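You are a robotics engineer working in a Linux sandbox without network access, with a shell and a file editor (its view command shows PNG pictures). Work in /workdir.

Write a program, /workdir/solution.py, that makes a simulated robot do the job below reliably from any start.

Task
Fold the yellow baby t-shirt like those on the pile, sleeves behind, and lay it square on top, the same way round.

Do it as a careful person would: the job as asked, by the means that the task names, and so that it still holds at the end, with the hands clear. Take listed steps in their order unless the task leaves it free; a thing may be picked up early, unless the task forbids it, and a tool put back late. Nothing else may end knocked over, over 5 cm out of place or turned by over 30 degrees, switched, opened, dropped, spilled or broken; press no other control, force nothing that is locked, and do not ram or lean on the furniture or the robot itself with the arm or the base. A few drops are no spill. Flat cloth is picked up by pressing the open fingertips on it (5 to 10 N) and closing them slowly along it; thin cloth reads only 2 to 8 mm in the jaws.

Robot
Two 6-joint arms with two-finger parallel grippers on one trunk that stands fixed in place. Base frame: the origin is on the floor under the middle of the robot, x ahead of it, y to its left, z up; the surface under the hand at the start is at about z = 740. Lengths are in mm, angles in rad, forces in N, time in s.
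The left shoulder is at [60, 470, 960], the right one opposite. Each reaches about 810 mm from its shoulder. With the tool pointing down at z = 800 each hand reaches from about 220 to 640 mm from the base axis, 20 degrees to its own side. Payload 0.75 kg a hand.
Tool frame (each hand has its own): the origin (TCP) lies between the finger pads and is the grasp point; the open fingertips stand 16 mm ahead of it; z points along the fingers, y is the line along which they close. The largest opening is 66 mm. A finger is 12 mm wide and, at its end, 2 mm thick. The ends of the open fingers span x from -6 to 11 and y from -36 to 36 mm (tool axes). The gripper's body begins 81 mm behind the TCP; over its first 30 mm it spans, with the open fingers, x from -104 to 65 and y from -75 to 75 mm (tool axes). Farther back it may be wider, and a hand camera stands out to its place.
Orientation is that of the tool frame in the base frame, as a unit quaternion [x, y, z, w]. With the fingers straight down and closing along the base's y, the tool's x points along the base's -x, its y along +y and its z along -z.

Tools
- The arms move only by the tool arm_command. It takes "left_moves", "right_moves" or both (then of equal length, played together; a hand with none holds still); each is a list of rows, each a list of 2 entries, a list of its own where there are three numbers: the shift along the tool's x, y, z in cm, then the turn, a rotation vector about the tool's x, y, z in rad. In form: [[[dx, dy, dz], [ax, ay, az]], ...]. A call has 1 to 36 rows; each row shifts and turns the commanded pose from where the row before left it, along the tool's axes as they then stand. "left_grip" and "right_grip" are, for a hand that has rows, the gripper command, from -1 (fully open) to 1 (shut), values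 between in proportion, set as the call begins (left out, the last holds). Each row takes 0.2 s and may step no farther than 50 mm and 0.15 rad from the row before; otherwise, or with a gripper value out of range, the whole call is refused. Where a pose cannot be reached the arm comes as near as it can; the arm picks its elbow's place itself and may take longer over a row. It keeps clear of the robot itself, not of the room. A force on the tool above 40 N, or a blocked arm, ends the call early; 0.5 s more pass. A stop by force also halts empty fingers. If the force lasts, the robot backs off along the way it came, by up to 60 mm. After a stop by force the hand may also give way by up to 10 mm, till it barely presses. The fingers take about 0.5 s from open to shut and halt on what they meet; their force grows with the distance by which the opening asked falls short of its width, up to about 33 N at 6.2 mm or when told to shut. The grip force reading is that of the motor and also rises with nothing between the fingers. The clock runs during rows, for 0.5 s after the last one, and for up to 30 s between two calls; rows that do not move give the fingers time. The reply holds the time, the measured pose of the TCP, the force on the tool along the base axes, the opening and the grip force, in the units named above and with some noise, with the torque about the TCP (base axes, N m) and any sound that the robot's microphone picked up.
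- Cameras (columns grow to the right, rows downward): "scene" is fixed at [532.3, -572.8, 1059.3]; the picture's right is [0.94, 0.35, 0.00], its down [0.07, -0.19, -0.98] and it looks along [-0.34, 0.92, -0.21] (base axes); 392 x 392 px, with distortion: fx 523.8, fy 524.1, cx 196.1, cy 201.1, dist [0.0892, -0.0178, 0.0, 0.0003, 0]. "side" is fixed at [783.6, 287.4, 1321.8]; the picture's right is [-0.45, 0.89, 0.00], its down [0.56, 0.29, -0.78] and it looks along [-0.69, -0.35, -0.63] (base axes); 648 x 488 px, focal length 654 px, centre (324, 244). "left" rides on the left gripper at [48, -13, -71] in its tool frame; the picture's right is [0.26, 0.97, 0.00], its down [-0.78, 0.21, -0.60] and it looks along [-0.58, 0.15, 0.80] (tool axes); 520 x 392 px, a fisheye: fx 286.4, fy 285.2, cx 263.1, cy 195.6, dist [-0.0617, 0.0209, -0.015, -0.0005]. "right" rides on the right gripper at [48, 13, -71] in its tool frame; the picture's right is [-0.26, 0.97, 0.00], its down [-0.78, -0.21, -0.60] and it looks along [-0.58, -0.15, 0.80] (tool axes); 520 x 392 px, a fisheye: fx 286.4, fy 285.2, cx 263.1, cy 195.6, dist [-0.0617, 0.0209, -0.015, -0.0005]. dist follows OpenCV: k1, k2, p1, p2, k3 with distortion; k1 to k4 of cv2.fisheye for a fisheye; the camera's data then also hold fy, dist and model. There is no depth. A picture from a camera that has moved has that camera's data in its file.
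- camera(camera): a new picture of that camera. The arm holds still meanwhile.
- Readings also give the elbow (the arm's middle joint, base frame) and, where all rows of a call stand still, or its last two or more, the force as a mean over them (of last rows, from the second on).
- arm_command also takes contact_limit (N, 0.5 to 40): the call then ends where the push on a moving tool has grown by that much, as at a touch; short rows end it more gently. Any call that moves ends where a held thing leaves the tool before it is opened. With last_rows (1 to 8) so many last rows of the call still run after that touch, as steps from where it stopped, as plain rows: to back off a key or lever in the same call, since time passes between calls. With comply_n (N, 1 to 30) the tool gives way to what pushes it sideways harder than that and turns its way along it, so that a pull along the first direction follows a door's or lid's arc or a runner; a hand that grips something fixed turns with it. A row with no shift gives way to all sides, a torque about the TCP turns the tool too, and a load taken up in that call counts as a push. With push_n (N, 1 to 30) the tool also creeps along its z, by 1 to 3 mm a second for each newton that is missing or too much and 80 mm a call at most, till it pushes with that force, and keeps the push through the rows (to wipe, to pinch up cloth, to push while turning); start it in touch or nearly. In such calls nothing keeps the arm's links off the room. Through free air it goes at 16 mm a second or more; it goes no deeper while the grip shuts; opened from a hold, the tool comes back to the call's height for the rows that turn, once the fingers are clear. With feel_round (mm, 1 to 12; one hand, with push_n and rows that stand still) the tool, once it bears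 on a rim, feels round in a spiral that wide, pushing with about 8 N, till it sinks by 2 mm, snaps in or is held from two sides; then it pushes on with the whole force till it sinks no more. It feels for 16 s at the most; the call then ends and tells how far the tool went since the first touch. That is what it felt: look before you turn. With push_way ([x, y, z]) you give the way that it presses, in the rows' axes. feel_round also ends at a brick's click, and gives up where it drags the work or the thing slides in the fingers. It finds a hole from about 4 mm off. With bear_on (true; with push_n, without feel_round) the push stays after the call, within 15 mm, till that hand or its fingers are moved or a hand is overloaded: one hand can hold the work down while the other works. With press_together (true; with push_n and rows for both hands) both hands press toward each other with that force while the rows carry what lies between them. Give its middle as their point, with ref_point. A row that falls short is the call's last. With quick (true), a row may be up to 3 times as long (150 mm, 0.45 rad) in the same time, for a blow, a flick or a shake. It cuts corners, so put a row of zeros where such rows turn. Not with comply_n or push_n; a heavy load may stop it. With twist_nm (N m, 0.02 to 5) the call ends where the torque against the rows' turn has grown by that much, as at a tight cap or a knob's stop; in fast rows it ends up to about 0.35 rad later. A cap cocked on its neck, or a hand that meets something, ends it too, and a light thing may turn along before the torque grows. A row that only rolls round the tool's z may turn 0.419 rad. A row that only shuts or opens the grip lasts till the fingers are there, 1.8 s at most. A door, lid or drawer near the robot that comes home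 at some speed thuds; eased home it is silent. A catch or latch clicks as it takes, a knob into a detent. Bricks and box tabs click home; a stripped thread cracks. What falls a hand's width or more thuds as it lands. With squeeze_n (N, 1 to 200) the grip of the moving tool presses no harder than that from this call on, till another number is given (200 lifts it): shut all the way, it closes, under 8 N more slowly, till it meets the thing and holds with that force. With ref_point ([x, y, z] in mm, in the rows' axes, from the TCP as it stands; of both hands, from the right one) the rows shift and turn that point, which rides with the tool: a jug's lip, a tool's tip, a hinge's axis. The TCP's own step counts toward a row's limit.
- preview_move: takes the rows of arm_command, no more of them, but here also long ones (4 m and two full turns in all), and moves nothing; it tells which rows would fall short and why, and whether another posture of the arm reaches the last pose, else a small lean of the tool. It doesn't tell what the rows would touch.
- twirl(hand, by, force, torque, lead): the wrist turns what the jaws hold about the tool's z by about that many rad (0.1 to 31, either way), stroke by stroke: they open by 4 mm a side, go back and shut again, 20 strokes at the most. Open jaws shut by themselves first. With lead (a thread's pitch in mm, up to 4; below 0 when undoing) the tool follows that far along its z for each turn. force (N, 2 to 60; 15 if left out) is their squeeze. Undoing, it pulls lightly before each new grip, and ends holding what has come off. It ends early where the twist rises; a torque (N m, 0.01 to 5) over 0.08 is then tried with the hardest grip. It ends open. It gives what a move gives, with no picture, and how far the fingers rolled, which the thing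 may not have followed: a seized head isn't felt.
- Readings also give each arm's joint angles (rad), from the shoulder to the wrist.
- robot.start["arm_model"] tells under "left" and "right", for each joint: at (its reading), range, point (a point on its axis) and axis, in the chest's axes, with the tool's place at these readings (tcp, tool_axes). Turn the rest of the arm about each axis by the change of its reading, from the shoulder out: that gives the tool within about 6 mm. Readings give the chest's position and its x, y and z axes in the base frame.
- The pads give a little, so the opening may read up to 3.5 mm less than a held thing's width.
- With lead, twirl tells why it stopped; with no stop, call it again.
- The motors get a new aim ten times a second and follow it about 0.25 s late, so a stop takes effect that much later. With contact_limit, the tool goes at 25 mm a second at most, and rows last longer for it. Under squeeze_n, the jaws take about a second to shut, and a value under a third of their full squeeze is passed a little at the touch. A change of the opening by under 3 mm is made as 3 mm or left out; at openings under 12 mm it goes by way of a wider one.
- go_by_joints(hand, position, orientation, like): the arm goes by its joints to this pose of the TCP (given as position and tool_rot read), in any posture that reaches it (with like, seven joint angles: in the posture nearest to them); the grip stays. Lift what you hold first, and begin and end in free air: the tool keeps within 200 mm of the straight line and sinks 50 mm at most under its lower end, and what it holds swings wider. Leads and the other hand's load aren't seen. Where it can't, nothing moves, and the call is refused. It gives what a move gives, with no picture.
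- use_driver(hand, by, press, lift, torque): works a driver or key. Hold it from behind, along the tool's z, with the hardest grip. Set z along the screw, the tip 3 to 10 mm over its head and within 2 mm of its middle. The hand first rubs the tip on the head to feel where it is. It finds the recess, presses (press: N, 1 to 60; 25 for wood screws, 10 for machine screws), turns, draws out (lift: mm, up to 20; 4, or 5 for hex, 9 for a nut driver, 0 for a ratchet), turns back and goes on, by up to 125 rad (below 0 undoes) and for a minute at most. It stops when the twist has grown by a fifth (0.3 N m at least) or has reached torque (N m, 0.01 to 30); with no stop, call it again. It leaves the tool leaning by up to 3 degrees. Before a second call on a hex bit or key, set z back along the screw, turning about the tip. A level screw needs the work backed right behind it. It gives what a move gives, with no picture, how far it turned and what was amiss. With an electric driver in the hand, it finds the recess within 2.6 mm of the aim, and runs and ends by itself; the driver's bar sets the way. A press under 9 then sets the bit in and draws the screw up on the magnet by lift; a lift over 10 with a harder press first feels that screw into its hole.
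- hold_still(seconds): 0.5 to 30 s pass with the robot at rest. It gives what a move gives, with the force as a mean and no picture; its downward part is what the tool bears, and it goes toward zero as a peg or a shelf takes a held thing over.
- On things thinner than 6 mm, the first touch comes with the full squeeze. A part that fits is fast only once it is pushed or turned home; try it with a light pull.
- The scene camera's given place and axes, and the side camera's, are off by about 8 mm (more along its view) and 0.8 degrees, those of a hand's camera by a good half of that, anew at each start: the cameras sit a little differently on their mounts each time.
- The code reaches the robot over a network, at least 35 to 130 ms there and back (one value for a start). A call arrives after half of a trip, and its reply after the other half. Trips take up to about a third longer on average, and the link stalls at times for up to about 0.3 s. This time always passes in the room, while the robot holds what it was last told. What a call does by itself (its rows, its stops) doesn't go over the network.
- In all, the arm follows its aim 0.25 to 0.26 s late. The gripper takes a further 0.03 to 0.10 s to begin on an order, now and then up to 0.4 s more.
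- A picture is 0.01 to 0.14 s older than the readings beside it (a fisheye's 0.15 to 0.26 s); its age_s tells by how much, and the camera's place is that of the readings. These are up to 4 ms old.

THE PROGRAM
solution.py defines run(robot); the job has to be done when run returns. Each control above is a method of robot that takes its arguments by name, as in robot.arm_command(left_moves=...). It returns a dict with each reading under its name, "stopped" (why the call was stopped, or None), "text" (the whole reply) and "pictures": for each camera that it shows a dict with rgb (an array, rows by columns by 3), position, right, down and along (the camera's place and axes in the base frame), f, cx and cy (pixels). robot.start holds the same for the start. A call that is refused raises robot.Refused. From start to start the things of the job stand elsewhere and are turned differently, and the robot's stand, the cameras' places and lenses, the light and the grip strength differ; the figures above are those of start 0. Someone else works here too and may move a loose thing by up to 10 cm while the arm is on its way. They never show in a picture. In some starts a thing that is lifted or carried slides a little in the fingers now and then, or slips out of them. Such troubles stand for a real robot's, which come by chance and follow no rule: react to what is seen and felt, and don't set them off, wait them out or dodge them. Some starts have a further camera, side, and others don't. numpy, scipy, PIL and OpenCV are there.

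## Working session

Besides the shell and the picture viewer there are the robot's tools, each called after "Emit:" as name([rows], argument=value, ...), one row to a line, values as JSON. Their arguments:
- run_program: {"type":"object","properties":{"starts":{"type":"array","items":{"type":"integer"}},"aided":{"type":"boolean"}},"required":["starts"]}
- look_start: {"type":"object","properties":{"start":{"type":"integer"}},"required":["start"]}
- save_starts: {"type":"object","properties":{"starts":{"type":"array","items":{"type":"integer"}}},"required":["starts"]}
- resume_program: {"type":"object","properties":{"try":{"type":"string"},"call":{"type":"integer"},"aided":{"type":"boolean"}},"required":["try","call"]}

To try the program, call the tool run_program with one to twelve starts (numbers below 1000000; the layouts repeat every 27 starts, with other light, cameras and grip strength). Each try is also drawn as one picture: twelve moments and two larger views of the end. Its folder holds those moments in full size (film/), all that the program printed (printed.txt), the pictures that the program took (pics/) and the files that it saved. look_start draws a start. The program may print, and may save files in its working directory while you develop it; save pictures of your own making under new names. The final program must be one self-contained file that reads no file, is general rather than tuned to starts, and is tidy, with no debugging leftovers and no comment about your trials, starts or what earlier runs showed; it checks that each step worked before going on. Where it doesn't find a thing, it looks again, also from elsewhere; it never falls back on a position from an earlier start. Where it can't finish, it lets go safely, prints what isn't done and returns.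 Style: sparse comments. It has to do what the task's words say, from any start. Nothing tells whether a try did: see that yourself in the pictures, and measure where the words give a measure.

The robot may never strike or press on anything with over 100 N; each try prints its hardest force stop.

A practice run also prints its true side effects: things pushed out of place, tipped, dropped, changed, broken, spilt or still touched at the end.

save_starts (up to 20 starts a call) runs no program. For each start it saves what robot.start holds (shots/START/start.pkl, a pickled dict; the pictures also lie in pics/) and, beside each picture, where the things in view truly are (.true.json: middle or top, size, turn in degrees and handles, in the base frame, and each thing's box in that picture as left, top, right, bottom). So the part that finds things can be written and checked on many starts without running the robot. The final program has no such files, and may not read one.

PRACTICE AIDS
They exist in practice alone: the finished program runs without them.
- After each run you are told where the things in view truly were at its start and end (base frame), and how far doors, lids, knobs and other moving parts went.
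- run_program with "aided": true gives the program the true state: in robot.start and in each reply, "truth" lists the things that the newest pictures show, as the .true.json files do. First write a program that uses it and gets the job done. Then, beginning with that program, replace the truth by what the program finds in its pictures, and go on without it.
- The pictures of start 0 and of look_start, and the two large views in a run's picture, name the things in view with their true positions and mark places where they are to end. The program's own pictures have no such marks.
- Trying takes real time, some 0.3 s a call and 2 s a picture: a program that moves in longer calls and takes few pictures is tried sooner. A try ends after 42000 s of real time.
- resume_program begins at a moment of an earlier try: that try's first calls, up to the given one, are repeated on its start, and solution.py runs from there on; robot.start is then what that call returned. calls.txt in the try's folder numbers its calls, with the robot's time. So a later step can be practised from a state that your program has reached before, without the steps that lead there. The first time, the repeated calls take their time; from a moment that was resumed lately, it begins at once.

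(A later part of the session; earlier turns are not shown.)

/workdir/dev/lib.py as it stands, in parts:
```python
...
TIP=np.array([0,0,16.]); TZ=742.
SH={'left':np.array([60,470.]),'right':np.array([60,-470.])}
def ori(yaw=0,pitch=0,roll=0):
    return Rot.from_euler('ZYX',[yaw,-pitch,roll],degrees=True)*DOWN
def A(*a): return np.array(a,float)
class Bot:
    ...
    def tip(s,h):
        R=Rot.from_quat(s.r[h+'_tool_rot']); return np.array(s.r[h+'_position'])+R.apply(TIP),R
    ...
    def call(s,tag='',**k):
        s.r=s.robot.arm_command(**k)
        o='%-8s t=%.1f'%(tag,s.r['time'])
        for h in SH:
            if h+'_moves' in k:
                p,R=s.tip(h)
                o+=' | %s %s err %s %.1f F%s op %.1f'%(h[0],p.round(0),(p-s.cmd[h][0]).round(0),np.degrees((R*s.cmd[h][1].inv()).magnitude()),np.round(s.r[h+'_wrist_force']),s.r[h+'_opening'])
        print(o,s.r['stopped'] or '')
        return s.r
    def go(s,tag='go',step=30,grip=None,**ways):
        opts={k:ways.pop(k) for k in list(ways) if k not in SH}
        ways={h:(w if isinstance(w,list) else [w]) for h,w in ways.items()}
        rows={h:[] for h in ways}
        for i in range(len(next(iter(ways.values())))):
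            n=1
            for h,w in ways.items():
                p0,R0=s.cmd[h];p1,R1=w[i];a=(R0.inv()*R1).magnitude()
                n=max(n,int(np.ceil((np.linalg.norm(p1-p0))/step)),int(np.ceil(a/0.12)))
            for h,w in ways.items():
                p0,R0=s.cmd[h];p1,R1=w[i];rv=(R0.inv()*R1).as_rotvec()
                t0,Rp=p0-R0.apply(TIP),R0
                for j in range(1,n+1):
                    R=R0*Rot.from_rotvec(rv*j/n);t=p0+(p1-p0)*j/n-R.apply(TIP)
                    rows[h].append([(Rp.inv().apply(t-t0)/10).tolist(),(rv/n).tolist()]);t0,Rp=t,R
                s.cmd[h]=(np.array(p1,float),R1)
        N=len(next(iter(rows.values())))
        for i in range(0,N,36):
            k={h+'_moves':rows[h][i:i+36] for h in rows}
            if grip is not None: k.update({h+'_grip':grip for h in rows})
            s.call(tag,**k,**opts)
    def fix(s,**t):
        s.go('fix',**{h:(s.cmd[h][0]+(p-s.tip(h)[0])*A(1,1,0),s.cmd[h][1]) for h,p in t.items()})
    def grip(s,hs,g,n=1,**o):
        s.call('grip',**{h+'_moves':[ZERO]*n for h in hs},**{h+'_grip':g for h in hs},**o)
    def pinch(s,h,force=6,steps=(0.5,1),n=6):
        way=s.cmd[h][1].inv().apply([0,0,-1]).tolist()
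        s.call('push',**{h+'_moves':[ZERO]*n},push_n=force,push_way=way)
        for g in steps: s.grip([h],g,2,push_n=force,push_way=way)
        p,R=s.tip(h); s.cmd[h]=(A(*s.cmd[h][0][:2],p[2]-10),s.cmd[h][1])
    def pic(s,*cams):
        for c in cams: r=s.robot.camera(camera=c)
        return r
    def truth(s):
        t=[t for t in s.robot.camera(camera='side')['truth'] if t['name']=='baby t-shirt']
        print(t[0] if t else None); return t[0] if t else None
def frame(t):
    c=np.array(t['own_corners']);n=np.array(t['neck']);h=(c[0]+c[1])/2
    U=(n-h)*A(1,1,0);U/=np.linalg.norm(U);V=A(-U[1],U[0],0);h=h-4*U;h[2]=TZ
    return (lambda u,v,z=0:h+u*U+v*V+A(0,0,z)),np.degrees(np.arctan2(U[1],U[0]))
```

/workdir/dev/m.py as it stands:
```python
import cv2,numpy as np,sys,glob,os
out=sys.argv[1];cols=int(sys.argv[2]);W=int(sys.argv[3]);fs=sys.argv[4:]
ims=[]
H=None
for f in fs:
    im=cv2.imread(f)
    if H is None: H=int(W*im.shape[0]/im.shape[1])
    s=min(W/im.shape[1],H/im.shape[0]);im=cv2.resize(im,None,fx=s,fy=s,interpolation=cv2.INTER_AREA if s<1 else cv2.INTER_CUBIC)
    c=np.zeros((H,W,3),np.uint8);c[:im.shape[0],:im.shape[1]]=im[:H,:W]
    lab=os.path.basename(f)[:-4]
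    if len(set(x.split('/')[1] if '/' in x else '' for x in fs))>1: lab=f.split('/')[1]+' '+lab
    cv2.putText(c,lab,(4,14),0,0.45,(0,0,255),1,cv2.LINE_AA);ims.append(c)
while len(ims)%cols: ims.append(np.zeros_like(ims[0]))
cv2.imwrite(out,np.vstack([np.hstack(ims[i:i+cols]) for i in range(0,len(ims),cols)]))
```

View /workdir/dev/v.png

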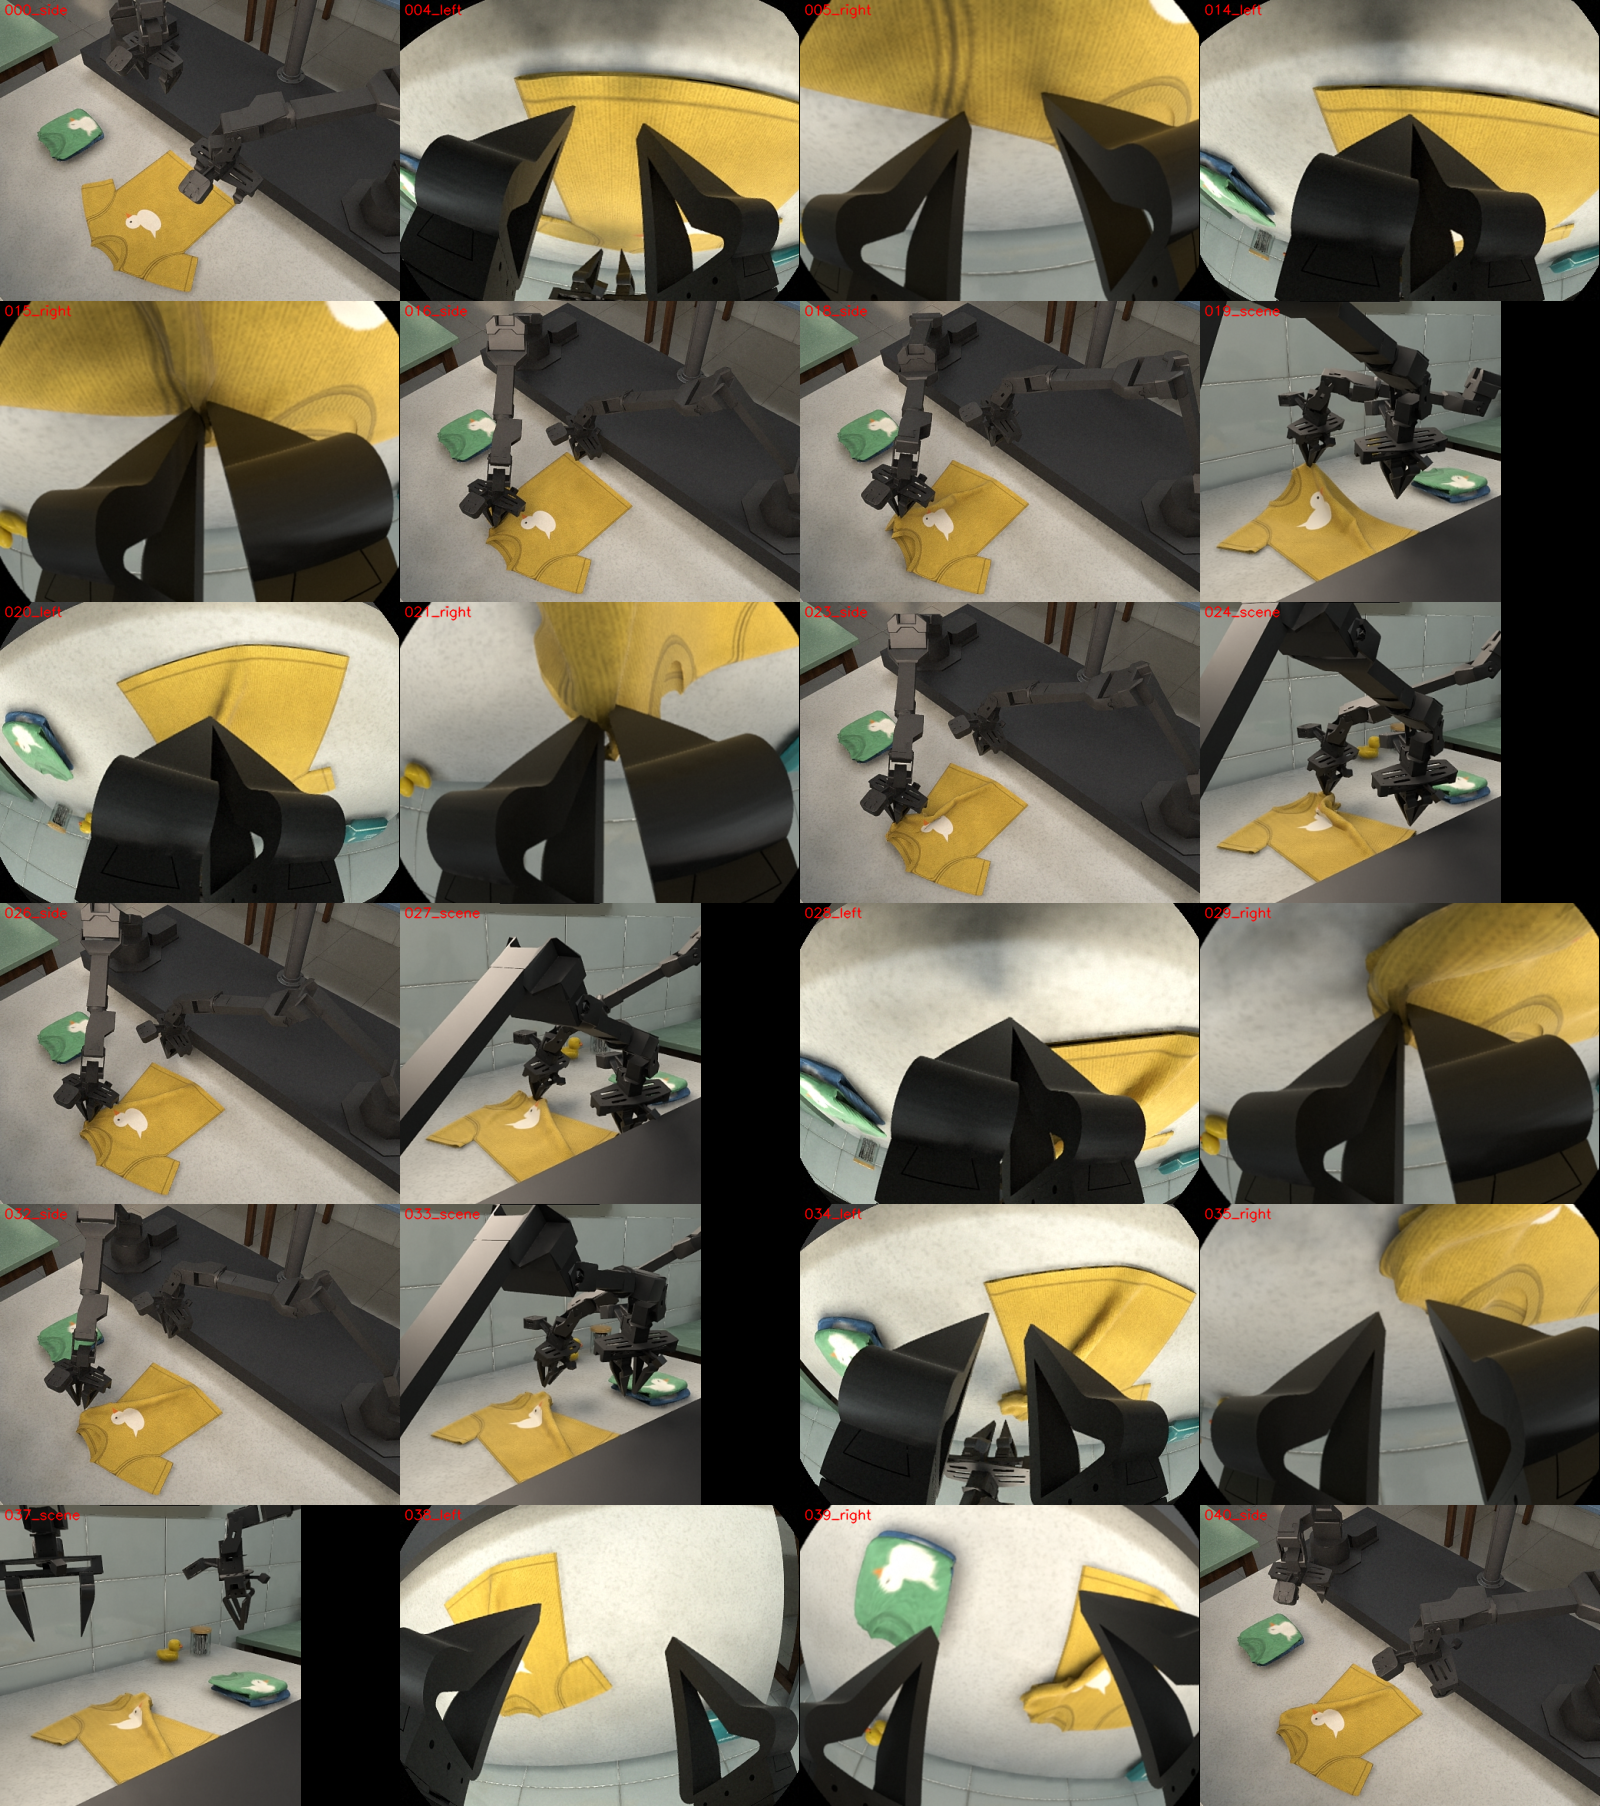

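```bash
cd /workdir; python3 - <<'E'
s=open('dev/lib.py').read()
s=s.replace("""        print(o,s.r['stopped'] or '')
""","""        extra=[l for l in s.r['text'].split('\\n') if not l.startswith(('time:','left_','right_','chest ','left joints','right joints'))]
        print(o,s.r['stopped'] or '',*extra)
""")
s=s.replace("""            for h,w in ways.items():
                p0,R0=s.cmd[h];p1,R1=w[i];rv=(R0.inv()*R1).as_rotvec()
""","""            for h,w in ways.items():
                p0,R0=s.cmd[h];p1,R1=w[i];rv=(R0.inv()*R1).as_rotvec()
                if span(h,p1,R1)>585: print('FAR',h,p1,span(h,p1,R1))
""")
i=s.index("    def pinch");j=s.index("    def pic")
s=s[:i]+'''    def pinch(s,*hs,force=6,steps=(0.5,1),n=8):
        way=s.cmd[hs[0]][1].inv().apply([0,0,-1]).tolist()
        for k in range(3):
            z=[s.tip(h)[0][2] for h in hs]
            s.call('push',**{h+'_moves':[ZERO]*(n if k==0 else 4) for h in hs},push_n=force,push_way=way)
            print('   mean',[s.r.get(h+'_mean force') for h in hs])
            if all(s.r[h+'_wrist_force'][2]>4.5 for h in hs): break
        for g in steps: s.grip(hs,g,1,push_n=force,push_way=way)
        for h in hs:
            p,R=s.tip(h); s.cmd[h]=(A(*s.cmd[h][0][:2],p[2]-10),s.cmd[h][1])
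'''+s[j:]
s+='''
def span(h,p,R):
    return np.linalg.norm(p-R.apply([0,0,216])-A(*SH[h],960))
def lean(h,p,R,lim=565):
    d=p[:2]-SH[h];d/=np.linalg.norm(d)
    for a in range(0,70,2):
        Q=Rot.from_rotvec(np.radians(a)*A(d[1],-d[0],0))*R
        if span(h,p,Q)<=lim: break
    return p,Q
def mk(o,a):
    U=A(np.cos(np.radians(a)),np.sin(np.radians(a)),0);V=A(-U[1],U[0],0);o=A(o[0],o[1],TZ)
    return lambda u,v,z=0:o+u*U+v*V+A(0,0,z)
def look(b):
    b.go(grip=-1,right=(A(380,-170,1000),ori(30,-22)),left=(A(380,220,1000),ori(-30,-22)),step=45)
    b.pic('scene','left','right');return b.truth()
'''
open('dev/lib.py','w').write(s)
E
cat > dev/e2.py <<'E'
def hemgrab(b):
    P,a=frame([t for t in b.r['truth'] if t['name']=='baby t-shirt'][0])
    R=ori(a,-22)
    at=lambda z:dict(left=(P(24,110,z),R),right=(P(24,-110,z),R))
    b.go(grip=0.0,step=45,**at(110));b.go(**at(12))
    b.fix(**{h:v[0] for h,v in at(0).items()})
    b.pinch('left','right');b.pic('left','right')
    return P,a
def both(c,a,half,z,R):
    P=mk(c,a);return dict(left=lean('left',P(0,half,z),R),right=lean('right',P(0,-half,z),R))
def seq(L): return {h:[x[h] for x in L] for h in L[0]}
def sideways(b):
    P,a=hemgrab(b);H=98
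    b.go('lift',step=25,**seq([both(P(70,0),a,H,110,ori(a,-15)),both(P(150,0),a,H,250,ori(a,-10)),both((400,20),a,H,350,ori(a,0))]))
    b.pic('side')
    b.go('turn',step=25,**seq([both((410,60),30,H,350,ori(30)),both((420,130),60,H,350,ori(60)),both((420,170),85,H,340,ori(85))]))
    b.pic('side','scene')
    b.go('lay',step=25,**seq([both((412,70),85,H,210,ori(85,-10)),both((404,-30),85,H,90,ori(85,-20)),both((400,-80),85,H,30,ori(85,-25)),both((398,-105),85,H,3,ori(85,-25))]))
    b.pic('side','left','right')
    b.grip(['left','right'],-0.1,1)
    b.go('up',**both((398,-115),85,H+5,60,ori(85,-25)))
    t=look(b);P,a=frame(t)
    under(b,P,a,1)
    look(b)
def under(b,P,a,sg,w=81):
    def at(dv,z,roll=0):
        R=ori(a,0,roll*sg)
        return dict(left=lean('left',P(312,sg*(w-dv),z),ori(a-180,0,-roll*sg)),right=lean('right',P(26,sg*(w-dv),z),R))
    b.go(grip=0.0,step=45,**at(0,100));b.go(**at(0,12))
    b.fix(**{h:v[0] for h,v in at(0,0).items()})
    b.pinch('left','right');b.pic('left','right')
    b.go('lift',step=25,**seq([at(25,70),at(80,130),at(140,150)]))
    b.pic('side','scene','left','right')
    b.go('lay',step=20,**seq([at(50,55,-10)]))
    b.pic('side','scene','left','right')
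    b.go('lay',step=15,**seq([at(10,25,-20),at(-25,5,-25)]))
    b.pic('side','left','right')
    b.grip(['left','right'],0.4,1)
    b.go('up',**at(-50,60,-25))
def flip(b):
    P,a=hemgrab(b);H=98
    b.go('lift',step=25,**seq([both(P(70,0),a,H,110,ori(a,-15)),both(P(110,0),a,H,250,ori(a,-10)),both((300,20),0,H,370,ori(0,0)),both((240,20),0,H,360,ori(0,0))]))
    b.pic('side')
    b.go('lay',step=25,**seq([both((370,20),0,H,210,ori(0,10)),both((490,20),0,H,70,ori(0,25)),both((550,20),0,H,3,ori(0,30))]))
    b.pic('side','left','right')
    b.grip(['left','right'],-0.1,1)
    b.go('up',**both((550,20),0,H+5,60,ori(0,30)))
    t=look(b);P,a=frame(t)
    R=ori(-20,22)
    L=lambda u,v,z,R=R:lean('left',P(u,-v,z),R)
    b.go(left=[L(26,125,80),L(26,125,12)],grip=0);b.fix(left=P(26,-125))
    b.pinch('left');b.pic('left')
    b.go('fold',step=15,left=[L(26,115,30),L(26,80,50),L(26,45,35),L(26,28,8)])
    b.pic('left','side')
    b.grip(['left'],0.3,1)
    b.go(left=L(26,28,100),grip=0)
    b.pic('left','side')
    R=ori(25,0)
    b.go(left=[L(235,188,60,R),L(235,188,12,R)]);b.fix(left=P(235,-188))
    b.pinch('left');b.pic('left')
    b.go('fold',step=20,left=[L(235,160,60,R),L(235,80,100,ori()),L(235,10,70,ori(-10)),L(235,-26,12,ori(-20))])
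    b.pic('left','side')
    b.grip(['left'],0.3,1)
    b.go(left=L(235,-26,80,ori(-20)))
    look(b)
def run(robot):
    b=Bot(robot)
    (sideways if robot.start['pictures']['side']['position'][0]>500 else flip)(b)
E
cat dev/lib.py dev/e2.py > solution.py
```

```text
(no output)
```

Emit:
run_program(starts=[335,470], aided=true)

```text
start 335: the program ran to its end; ended at 56 s after 54 calls; force stops 0; side effects: none; picture: runs/007_start335/film.png
truly, at the start (base frame, mm): baby t-shirt middle [414.0, 14.0, 742.0], its own corners (two of the hem, then the upper outer ends) [[235.0, 153.0, 742.0], [229.0, -116.0, 744.0], [496.0, -197.0, 743.0], [506.0, 221.0, 743.0]], the middle of its top edge [574.0, 10.0, 742.0], 100% lying open; folded baby t-shirt middle [405.0, -369.0, 770.0], turned -97.0 degrees; folded baby t-shirt middle [401.0, -383.0, 750.0], turned -100.0 degrees
truly, at the end (base frame, mm): baby t-shirt middle [402.0, -4.0, 748.0], its own corners (two of the hem, then the upper outer ends) [[279.0, -111.0, 742.0], [488.0, -183.0, 744.0], [534.0, 51.0, 741.0], [282.0, 19.0, 741.0]], the middle of its top edge [393.0, 152.0, 742.0], 75% lying open; folded baby t-shirt middle [405.0, -369.0, 770.0], turned -97.0 degrees; folded baby t-shirt middle [401.0, -383.0, 750.0], turned -100.0 degrees
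[ 276. -105.  846.] err [-23.   2.   4.] 4.3 F[ 4.  5. -2.] op 32.8 
go       t=36.0 | l [326. 176. 764.] err [ 3. -2. 10.] 0.9 F[ 1. -1.  2.] op 32.8 | r [ 275. -101.  767.] err [-24.   5.  13.] 4.1 F[1. 1. 2.] op 32.8 
fix      t=36.7 | l [323. 180. 760.] err [ 4. -2.  6.] 0.5 F[ 2. -2.  0.] op 32.8 | r [ 292. -110.  763.] err [-31.   1.   9.] 3.9 F[-2. -5.  1.] op 32.8 
push     t=38.9 | l [324. 179. 740.] err [  4.  -2. -14.] 0.7 F[0. 0. 2.] op 32.8 | r [ 293. -110.  742.] err [-30.   2. -12.] 3.8 F[-4. -8.  9.] op 32.8 
   mean [[0.77, -0.49, 1.65], [-2.8, -4.44, 2.92]]
push     t=40.3 | l [324. 179. 740.] err [  4.  -2. -14.] 0.9 F[-2.  4. 13.] op 33.2 | r [ 293. -110.  742.] err [-30.   2. -12.] 3.8 F[-2. -4.  7.] op 32.8 
   mean [[-0.77, 2.54, 10.04], [-3.5, -6.47, 8.31]]
grip     t=41.9 | l [316. 179. 739.] err [ -3.  -2. -15.] 0.3 F[-3.  1.  8.] op 17.6 | r [ 294. -108.  742.] err [-29.   4. -12.] 4.0 F[-2. -4.  7.] op 16.4 
grip     t=42.9 | l [318. 179. 739.] err [ -2.  -2. -15.] 0.3 F[-1.  2.  5.] op 0.0 | r [ 294. -106.  742.] err [-29.   5. -12.] 4.0 F[-1. -3. 10.] op 2.4 
lift     t=45.8 | l [458. 168. 901.] err [-4.  1.  9.] 0.4 F[-6.  4. -1.] op 0.0 | r [ 414. -123.  889.] err [-25.  -5.  -3.] 4.4 F[-6. -5. -0.] op 2.4 
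lay      t=48.1 | l [374. 175. 800.] err [1. 0. 3.] 0.9 F[ 5. -4. -4.] op 0.0 | r [ 322. -110.  796.] err [-27.   1.  -1.] 4.3 F[ 3.  5. -2.] op 2.4 
lay      t=50.0 | l [324. 179. 767.] err [26. -2. 20.] 3.1 F[ 2. -2. -1.] op 0.0 | r [ 276. -100.  771.] err [ 2.  4. 24.] 7.2 F[1. 1. 1.] op 2.4  right hand out of reach, approached as far as the arm can: row 5 (row 5: the arm would meet the robot's body; short by 5.0 mm and 0.017 rad)
grip     t=51.2 | l [323. 179. 766.] err [25. -2. 19.] 3.2 F[ 2. -3. -3.] op 20.0 | r [ 276. -101.  771.] err [ 2.  3. 24.] 7.0 F[ 1. -1.  1.] op 19.2 
up       t=52.3 | l [302. 180. 821.] err [29. -3. 19.] 3.2 F[ 3. -4. -2.] op 20.0 | r [ 257. -103.  820.] err [ 9. -1. 18.] 7.2 F[ 2.  4. -2.] op 19.2 
go       t=55.5 | l [ 415.  217. 1014.] err [35. -3. 14.] 3.2 F[-9.  6. -3.] op 65.6 | r [ 405. -182. 1002.] err [ 25. -12.   2.] 7.0 F[-10.  -6.  -4.] op 66.0 
{'name': 'baby t-shirt', 'centre': [402.0, -4.0, 748.0], 'corners': [[545.0, 103.0, 749.0], [344.0, 156.0, 744.0], [270.0, -99.0, 751.0], [488.0, -183.0, 744.0]], 'top_z': 775.0, 'own_corners': [[279.0, -111.0, 742.0], [488.0, -183.0, 744.0], [534.0, 51.0, 741.0], [282.0, 19.0, 741.0]], 'lies_open': 0.75, 'neck': [393.0, 152.0, 742.0]}

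start 470: the program ran to its end; ended at 77 s after 51 calls; force stops 0; side effects: none; picture: runs/007_start470/film.png
truly, at the start (base frame, mm): baby t-shirt middle [414.0, 14.0, 742.0], its own corners (two of the hem, then the upper outer ends) [[235.0, 153.0, 742.0], [229.0, -116.0, 744.0], [496.0, -197.0, 743.0], [506.0, 221.0, 743.0]], the middle of its top edge [574.0, 10.0, 742.0], 100% lying open; folded baby t-shirt middle [405.0, -369.0, 770.0], turned -97.0 degrees; folded baby t-shirt middle [401.0, -383.0, 750.0], turned -100.0 degrees
truly, at the end (base frame, mm): baby t-shirt middle [447.0, 9.0, 750.0], its own corners (two of the hem, then the upper outer ends) [[554.0, 54.0, 758.0], [539.0, -87.0, 748.0], [401.0, -122.0, 741.0], [397.0, 139.0, 741.0]], the middle of its top edge [288.0, 5.0, 742.0], 64% lying open; folded baby t-shirt middle [405.0, -369.0, 770.0], turned -97.0 degrees; folded baby t-shirt middle [401.0, -383.0, 750.0], turned -100.0 degrees
. -2.] op 36.7 
go       t=36.1 | l [379. 218. 996.] err [-1. -2. -4.] 1.1 F[ 0. -1. -2.] op 65.9 | r [ 383. -168.  995.] err [ 3.  2. -5.] 0.7 F[-2. -1. -2.] op 65.5 
{'name': 'baby t-shirt', 'centre': [439.0, 13.0, 747.0], 'corners': [[570.0, -97.0, 756.0], [555.0, 154.0, 749.0], [343.0, 157.0, 752.0], [379.0, -143.0, 750.0]], 'top_z': 768.0, 'own_corners': [[530.0, 123.0, 746.0], [537.0, -95.0, 748.0], [401.0, -123.0, 741.0], [363.0, 145.0, 741.0]], 'lies_open': 0.74, 'neck': [282.0, -6.0, 746.0]}
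go       t=39.2 | l [508. 134. 764.] err [ 6. -3. 10.] 0.4 F[ 0. -1.  2.] op 32.8 
fix      t=40.0 | l [499. 140. 753.] err [ 3.  0. -1.] 0.7 F[ 4. -3. -2.] op 32.8 
push     t=42.2 | l [501. 138. 742.] err [  6.  -2. -12.] 0.5 F[-4.  2.  9.] op 32.8 
   mean [[0.47, 0.14, 2.17]]
grip     t=47.8 | l [503. 135. 742.] err [  7.  -5. -12.] 1.3 F[-1.  2.  9.] op 16.9 
grip     t=53.4 | l [502. 133. 743.] err [  7.  -7. -11.] 1.5 F[-1.  2.  8.] op 3.6 
fold     t=56.4 | l [512.  42. 750.] err [3. 2. 0.] 0.5 F[-6.  6.  2.] op 2.2 
grip     t=57.6 | l [512.  42. 750.] err [3. 2. 0.] 0.7 F[-6.  7.  2.] op 23.0 
go       t=59.0 | l [509.  44. 822.] err [ -0.   4. -20.] 1.8 F[ 1. -0. -3.] op 33.1 
go       t=62.0 | l [295. 180. 761.] err [ 7. -3.  7.] 1.0 F[ 1. -1.  2.] op 33.1 
fix      t=62.7 | l [288. 185. 756.] err [ 7. -1.  2.] 0.7 F[ 2. -2. -1.] op 33.1 
push     t=64.9 | l [288. 182. 740.] err [  6.  -4. -14.] 0.8 F[0. 0. 2.] op 33.1 
   mean [[0.73, -0.65, 1.6]]
push     t=66.3 | l [288. 182. 740.] err [  7.  -4. -14.] 0.9 F[-2.  3. 11.] op 33.5 
   mean [[-1.32, 2.31, 10.86]]
grip     t=67.3 | l [284. 189. 739.] err [  3.   3. -15.] 0.6 F[-2.  5. 10.] op 18.0 
grip     t=68.3 | l [286. 187. 739.] err [  5.   1. -15.] 0.5 F[-3.  4.  1.] op 0.0 
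fold     t=72.4 | l [313. -26. 762.] err [7. 4. 8.] 0.8 F[-4.  8.  1.] op 0.0 
grip     t=73.6 | l [313. -28. 762.] err [7. 3. 8.] 0.5 F[-1.  4.  1.] op 23.0 
go       t=74.8 | l [310. -23. 812.] err [  5.   7. -10.] 1.9 F[-0. -0. -4.] op 23.0 
go       t=76.9 | l [384. 221. 998.] err [ 4.  1. -2.] 1.2 F[ 0.  0. -3.] op 65.9 | r [ 383. -169.  998.] err [ 3.  1. -2.] 0.8 F[-4. -3. -3.] op 65.5 
{'name': 'baby t-shirt', 'centre': [447.0, 9.0, 750.0], 'corners': [[581.0, -64.0, 749.0], [403.0, 153.0, 751.0], [280.0, 51.0, 742.0], [406.0, -146.0, 758.0]], 'top_z': 798.0, 'own_corners': [[554.0, 54.0, 758.0], [539.0, -87.0, 748.0], [401.0, -122.0, 741.0], [397.0, 139.0, 741.0]], 'lies_open': 0.64, 'neck': [288.0, 5.0, 742.0]}
```

```bash
cd /workdir; cut -c1-260 runs/007_start335/printed.txt | head -32; P=runs/007_start335/pics; python3 dev/m.py dev/v.png 5 320 $(ls $P/*.png | tail -n +4); P=runs/007_start470/pics; python3 dev/m.py dev/v2.png 5 320 $(ls $P/*.png | tail -n +4)
```

```text
go       t=1.6 | l [258. 127. 859.] err [ 3. -1.  7.] 1.2 F[ 1. -0.  2.] op 32.8 | r [249. -88. 857.] err [-0.  4.  5.] 0.9 F[1. 2. 1.] op 32.8 
go       t=3.0 | l [259. 125. 760.] err [ 4. -3.  6.] 1.1 F[ 0. -1.  1.] op 32.8 | r [251. -86. 756.] err [2. 6. 2.] 0.8 F[0. 1. 1.] op 32.8 
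fix      t=3.7 | l [255. 130. 756.] err [ 4. -1.  2.] 0.7 F[ 2. -2.  1.] op 32.8 | r [247. -95. 749.] err [-1.  3. -5.] 0.3 F[ 2.  5. -2.] op 32.8 
push     t=5.9 | l [256. 128. 742.] err [  5.  -3. -12.] 1.0 F[-1.  3. 11.] op 33.2 | r [249. -92. 743.] err [  1.   5. -11.] 0.9 F[-2. -4. 12.] op 32.8 
   mean [[0.27, 0.14, 3.89], [0.11, -0.05, 4.51]]
grip     t=11.5 | l [255. 127. 742.] err [  4.  -4. -12.] 1.0 F[-0.  1.  8.] op 16.4 | r [249. -91. 743.] err [  1.   6. -11.] 1.1 F[-3. -2.  7.] op 16.8 
grip     t=12.7 | l [255. 125. 742.] err [  4.  -6. -12.] 1.2 F[-2.  3.  7.] op 3.2 | r [249. -90. 743.] err [  1.   7. -11.] 1.3 F[-2. -2.  8.] op 3.6 
lift     t=17.0 | l [ 402.  119. 1082.] err [ -0.   1. -10.] 1.8 F[ 1. -1. -3.] op 3.2 | r [ 400.  -77. 1087.] err [ 2.  1. -5.] 0.8 F[6. 6. 4.] op 3.6 
FAR right [ 517.62708041  161.45873721 1082.        ] 614.0708552725445
turn     t=20.8 | l [ 325.  179. 1082.] err [2. 1. 0.] 0.5 F[ 5. -5.  2.] op 3.2 | r [ 515.  148. 1074.] err [ -3. -13.  -8.] 4.6 F[-3. -2.  0.] op 3.2  right hand out of reach, approached as far as the arm can: row 16 (row 16: the arm is stretched; short by 1
lay      t=25.6 | l [310. -91. 748.] err [9. 5. 3.] 0.9 F[-3.  9.  3.] op 3.2 | r [ 468. -116.  746.] err [-27.  -2.   1.] 4.2 F[ 1. -2. -1.] op 3.2 
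grip     t=26.8 | l [309. -92. 748.] err [8. 4. 3.] 0.8 F[-2.  8.  4.] op 36.0 | r [ 469. -117.  746.] err [-27.  -3.   1.] 4.1 F[-0. -0.  2.] op 36.0 
up       t=27.8 | l [296. -99. 785.] err [  0.   7. -17.] 2.0 F[ 0. -0. -3.] op 36.0 | r [ 472. -126.  790.] err [-29.  -2. -12.] 4.5 F[ 7.  6. -2.] op 36.4 
go       t=31.9 | l [379. 219. 994.] err [-1. -1. -6.] 1.4 F[ 0. -0. -3.] op 66.0 | r [ 361. -175.  992.] err [-19.  -5.  -8.] 4.3 F[ 0.  1. -3.] op 66.0 
{'name': 'baby t-shirt', 'centre': [391.0, 20.0, 748.0], 'corners': [[542.0, 109.0, 752.0], [258.0, 138.0, 757.0], [280.0, -120.0, 742.0], [475.0, -150.0, 742.0]], 'top_z': 783.0, 'own_corners': [[280.0, -120.0, 742.0], [475.0, -150.0, 742.0], [533.0, 51.0, 74
go       t=34.8 | l [325. 179. 841.] err [ 2.  0. -1.] 0.8 F[ 4. -4. -2.] op 32.8 | r [ 276. -105.  846.] err [-23.   2.   4.] 4.3 F[ 4.  5. -2.] op 32.8 
go       t=36.0 | l [326. 176. 764.] err [ 3. -2. 10.] 0.9 F[ 1. -1.  2.] op 32.8 | r [ 275. -101.  767.] err [-24.   5.  13.] 4.1 F[1. 1. 2.] op 32.8 
fix      t=36.7 | l [323. 180. 760.] err [ 4. -2.  6.] 0.5 F[ 2. -2.  0.] op 32.8 | r [ 292. -110.  763.] err [-31.   1.   9.] 3.9 F[-2. -5.  1.] op 32.8 
push     t=38.9 | l [324. 179. 740.] err [  4.  -2. -14.] 0.7 F[0. 0. 2.] op 32.8 | r [ 293. -110.  742.] err [-30.   2. -12.] 3.8 F[-4. -8.  9.] op 32.8 
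   mean [[0.77, -0.49, 1.65], [-2.8, -4.44, 2.92]]
push     t=40.3 | l [324. 179. 740.] err [  4.  -2. -14.] 0.9 F[-2.  4. 13.] op 33.2 | r [ 293. -110.  742.] err [-30.   2. -12.] 3.8 F[-2. -4.  7.] op 32.8 
   mean [[-0.77, 2.54, 10.04], [-3.5, -6.47, 8.31]]
grip     t=41.9 | l [316. 179. 739.] err [ -3.  -2. -15.] 0.3 F[-3.  1.  8.] op 17.6 | r [ 294. -108.  742.] err [-29.   4. -12.] 4.0 F[-2. -4.  7.] op 16.4 
grip     t=42.9 | l [318. 179. 739.] err [ -2.  -2. -15.] 0.3 F[-1.  2.  5.] op 0.0 | r [ 294. -106.  742.] err [-29.   5. -12.] 4.0 F[-1. -3. 10.] op 2.4 
lift     t=45.8 | l [458. 168. 901.] err [-4.  1.  9.] 0.4 F[-6.  4. -1.] op 0.0 | r [ 414. -123.  889.] err [-25.  -5.  -3.] 4.4 F[-6. -5. -0.] op 2.4 
lay      t=48.1 | l [374. 175. 800.] err [1. 0. 3.] 0.9 F[ 5. -4. -4.] op 0.0 | r [ 322. -110.  796.] err [-27.   1.  -1.] 4.3 F[ 3.  5. -2.] op 2.4 
lay      t=50.0 | l [324. 179. 767.] err [26. -2. 20.] 3.1 F[ 2. -2. -1.] op 0.0 | r [ 276. -100.  771.] err [ 2.  4. 24.] 7.2 F[1. 1. 1.] op 2.4  right hand out of reach, approached as far as the arm can: row 5 (row 5: the arm would meet the robot's body; sho
grip     t=51.2 | l [323. 179. 766.] err [25. -2. 19.] 3.2 F[ 2. -3. -3.] op 20.0 | r [ 276. -101.  771.] err [ 2.  3. 24.] 7.0 F[ 1. -1.  1.] op 19.2 
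up       t=52.3 | l [302. 180. 821.] err [29. -3. 19.] 3.2 F[ 3. -4. -2.] op 20.0 | r [ 257. -103.  820.] err [ 9. -1. 18.] 7.2 F[ 2.  4. -2.] op 19.2 
go       t=55.5 | l [ 415.  217. 1014.] err [35. -3. 14.] 3.2 F[-9.  6. -3.] op 65.6 | r [ 405. -182. 1002.] err [ 25. -12.   2.] 7.0 F[-10.  -6.  -4.] op 66.0 
{'name': 'baby t-shirt', 'centre': [402.0, -4.0, 748.0], 'corners': [[545.0, 103.0, 749.0], [344.0, 156.0, 744.0], [270.0, -99.0, 751.0], [488.0, -183.0, 744.0]], 'top_z': 775.0, 'own_corners': [[279.0, -111.0, 742.0], [488.0, -183.0, 744.0], [534.0, 51.0, 741
```

View /workdir/dev/v.png

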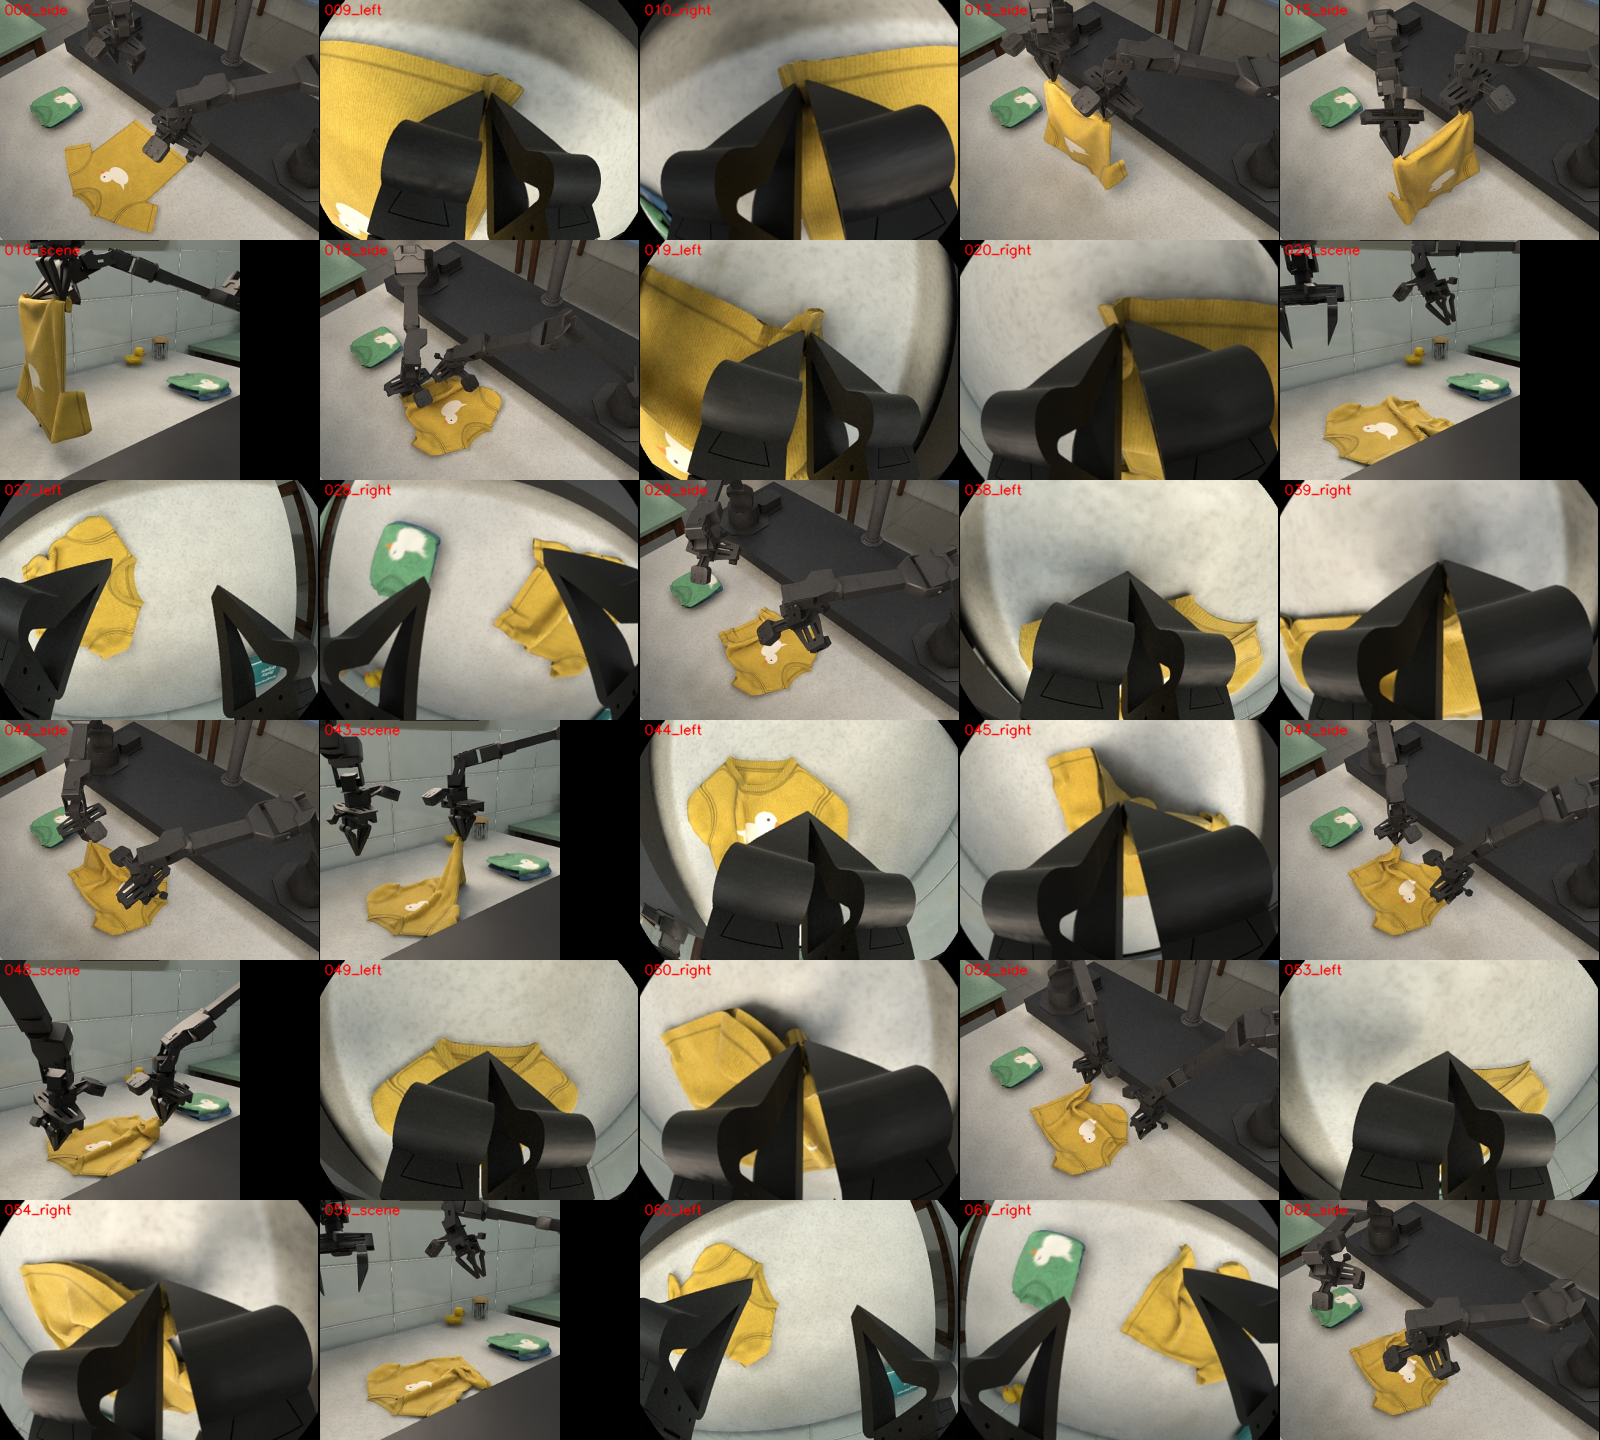

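View /workdir/dev/v2.png

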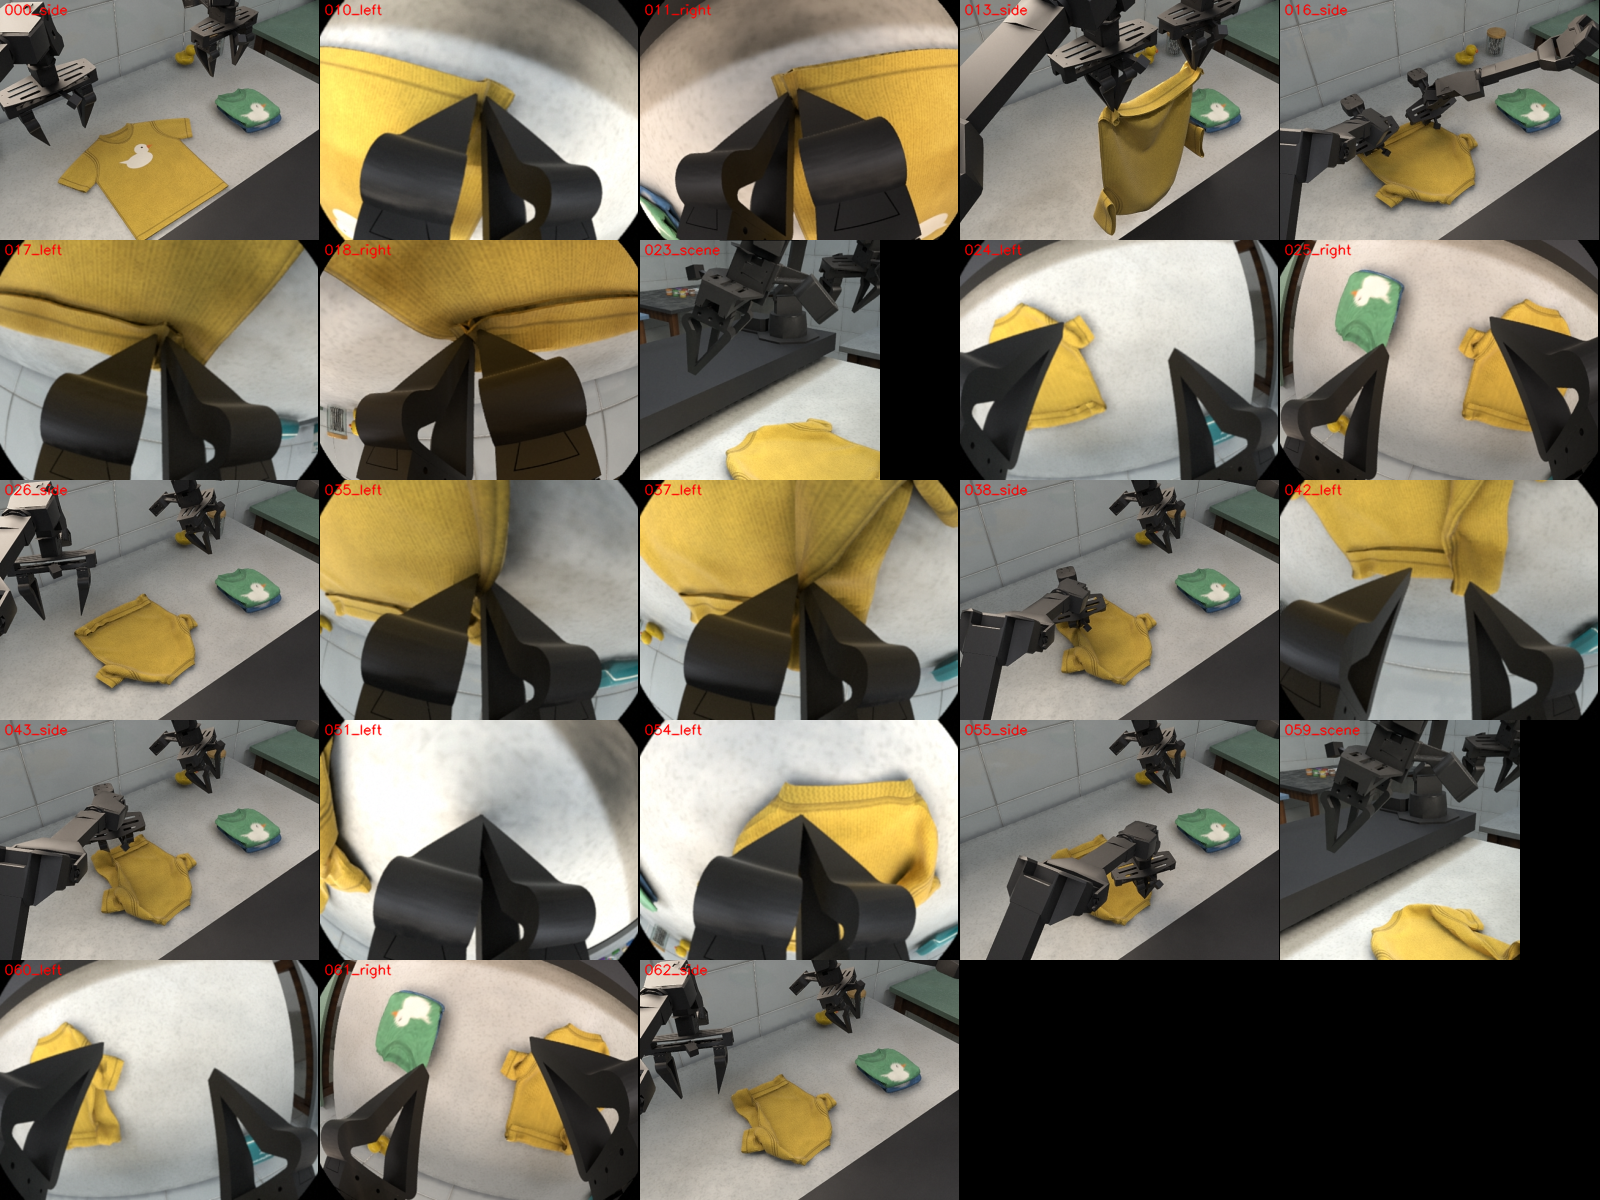

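```bash
cd /workdir; cat > dev/e3.py <<'E'
def run(robot):
    b=Bot(robot)
    b.go(left=(A(340,0,850),ori()),right=(A(330,-380,950),ori()),grip=0,step=45)
    def ok(p,R):
        p0,R0=b.cmd['left'];m=A(340,0,800);rows=[]
        for p1,R1 in [(m,R),(p,R)]:
            rows.append([(R0.inv().apply(p1-R1.apply(TIP)-p0+R0.apply(TIP))/10).tolist(),(R0.inv()*R1).as_rotvec().tolist()]);p0,R0=p1,R1
        t=robot.preview_move(left_moves=rows)['text'];return 'short' not in t,t
    for yaw,pitch,roll in [(0,-30,0),(0,-20,0),(0,-10,0),(0,0,0),(0,10,0),(0,20,0),(-30,0,0),(-30,10,0),(-30,20,0),(-30,30,0),(-60,0,0),(-60,20,0),(-60,35,0),(-90,0,0),(-90,25,0),(-179,0,0),(-179,10,0),(-179,-10,0),(0,0,-20),(0,0,-40)]:
        o=[]
        for z in (733,790):
            lo,hi=170,340
            while hi-lo>6:
                m=(lo+hi)/2
                g,t=ok(A(m,0,z),ori(yaw,pitch,roll))
                if g: hi=m
                else: lo=m;last=t
            o.append(round(hi))
        print(yaw,pitch,roll,o,last[38:90])
E
cat dev/lib.py dev/e3.py > solution.py
```

```text
(no output)
```

Emit:
run_program(starts=[335], aided=true)

```text
start 335: the program ran to its end; ended at 15 s after 201 calls; force stops 0; side effects: none; picture: runs/008_start335/film.png
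truly, at the start (base frame, mm): baby t-shirt middle [414.0, 14.0, 742.0], its own corners (two of the hem, then the upper outer ends) [[235.0, 153.0, 742.0], [229.0, -116.0, 744.0], [496.0, -197.0, 743.0], [506.0, 221.0, 743.0]], the middle of its top edge [574.0, 10.0, 742.0], 100% lying open; folded baby t-shirt middle [405.0, -369.0, 770.0], turned -97.0 degrees; folded baby t-shirt middle [401.0, -383.0, 750.0], turned -100.0 degrees
truly, at the end (base frame, mm): baby t-shirt middle [414.0, 14.0, 742.0], its own corners (two of the hem, then the upper outer ends) [[235.0, 153.0, 742.0], [229.0, -116.0, 744.0], [496.0, -197.0, 743.0], [506.0, 221.0, 743.0]], the middle of its top edge [574.0, 10.0, 742.0], 100% lying open; folded baby t-shirt middle [405.0, -369.0, 770.0], turned -97.0 degrees; folded baby t-shirt middle [401.0, -383.0, 750.0], turned -100.0 degrees
go       t=2.0 | l [341.   1. 851.] err [1. 1. 1.] 0.5 F[-4.  8.  0.] op 32.8 | r [ 328. -377.  949.] err [-2.  3. -1.] 0.7 F[5. 2. 0.] op 32.8 
0 -30 0 [340, 340] row 1: joint 2 at its end (1 is at the shoulder); sh
0 -20 0 [175, 181]  2: the arm would meet the robot's body; short by 8.
0 -10 0 [212, 186]  2: the arm would meet the robot's body; short by 4.
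0 0 0 [234, 191]  2: the arm would meet the robot's body; short by 5.
0 10 0 [255, 197]  2: the arm would meet the robot's body; short by 8.
0 20 0 [271, 207]  2: the arm would meet the robot's body; short by 6.
-30 0 0 [234, 202]  2: the arm would meet the robot's body; short by 9.
-30 10 0 [250, 212]  2: the arm would meet the robot's body; short by 5.
-30 20 0 [266, 223]  2: the arm would meet the robot's body; short by 4.
-30 30 0 [271, 239]  2: the arm would meet the robot's body; short by 3.
-60 0 0 [244, 212]  2: the arm would meet the robot's body; short by 6.
-60 20 0 [266, 223]  2: the arm would meet the robot's body; short by 6.
-60 35 0 [276, 239]  2: the arm would meet the robot's body; short by 7.
-90 0 0 [250, 207]  2: the arm would meet the robot's body; short by 7.
-90 25 0 [250, 212]  2: the arm would meet the robot's body; short by 7.
-179 0 0 [202, 191]  2: the arm would meet the robot's body; short by 4.
-179 10 0 [191, 181]  2: the arm would meet the robot's body; short by 8.
-179 -10 0 [298, 197]  2: the arm would meet the robot's body; short by 6.
0 0 -20 [239, 197]  2: the arm would meet the robot's body; short by 6.
0 0 -40 [239, 202]  2: the arm would meet the robot's body; short by 6.
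```

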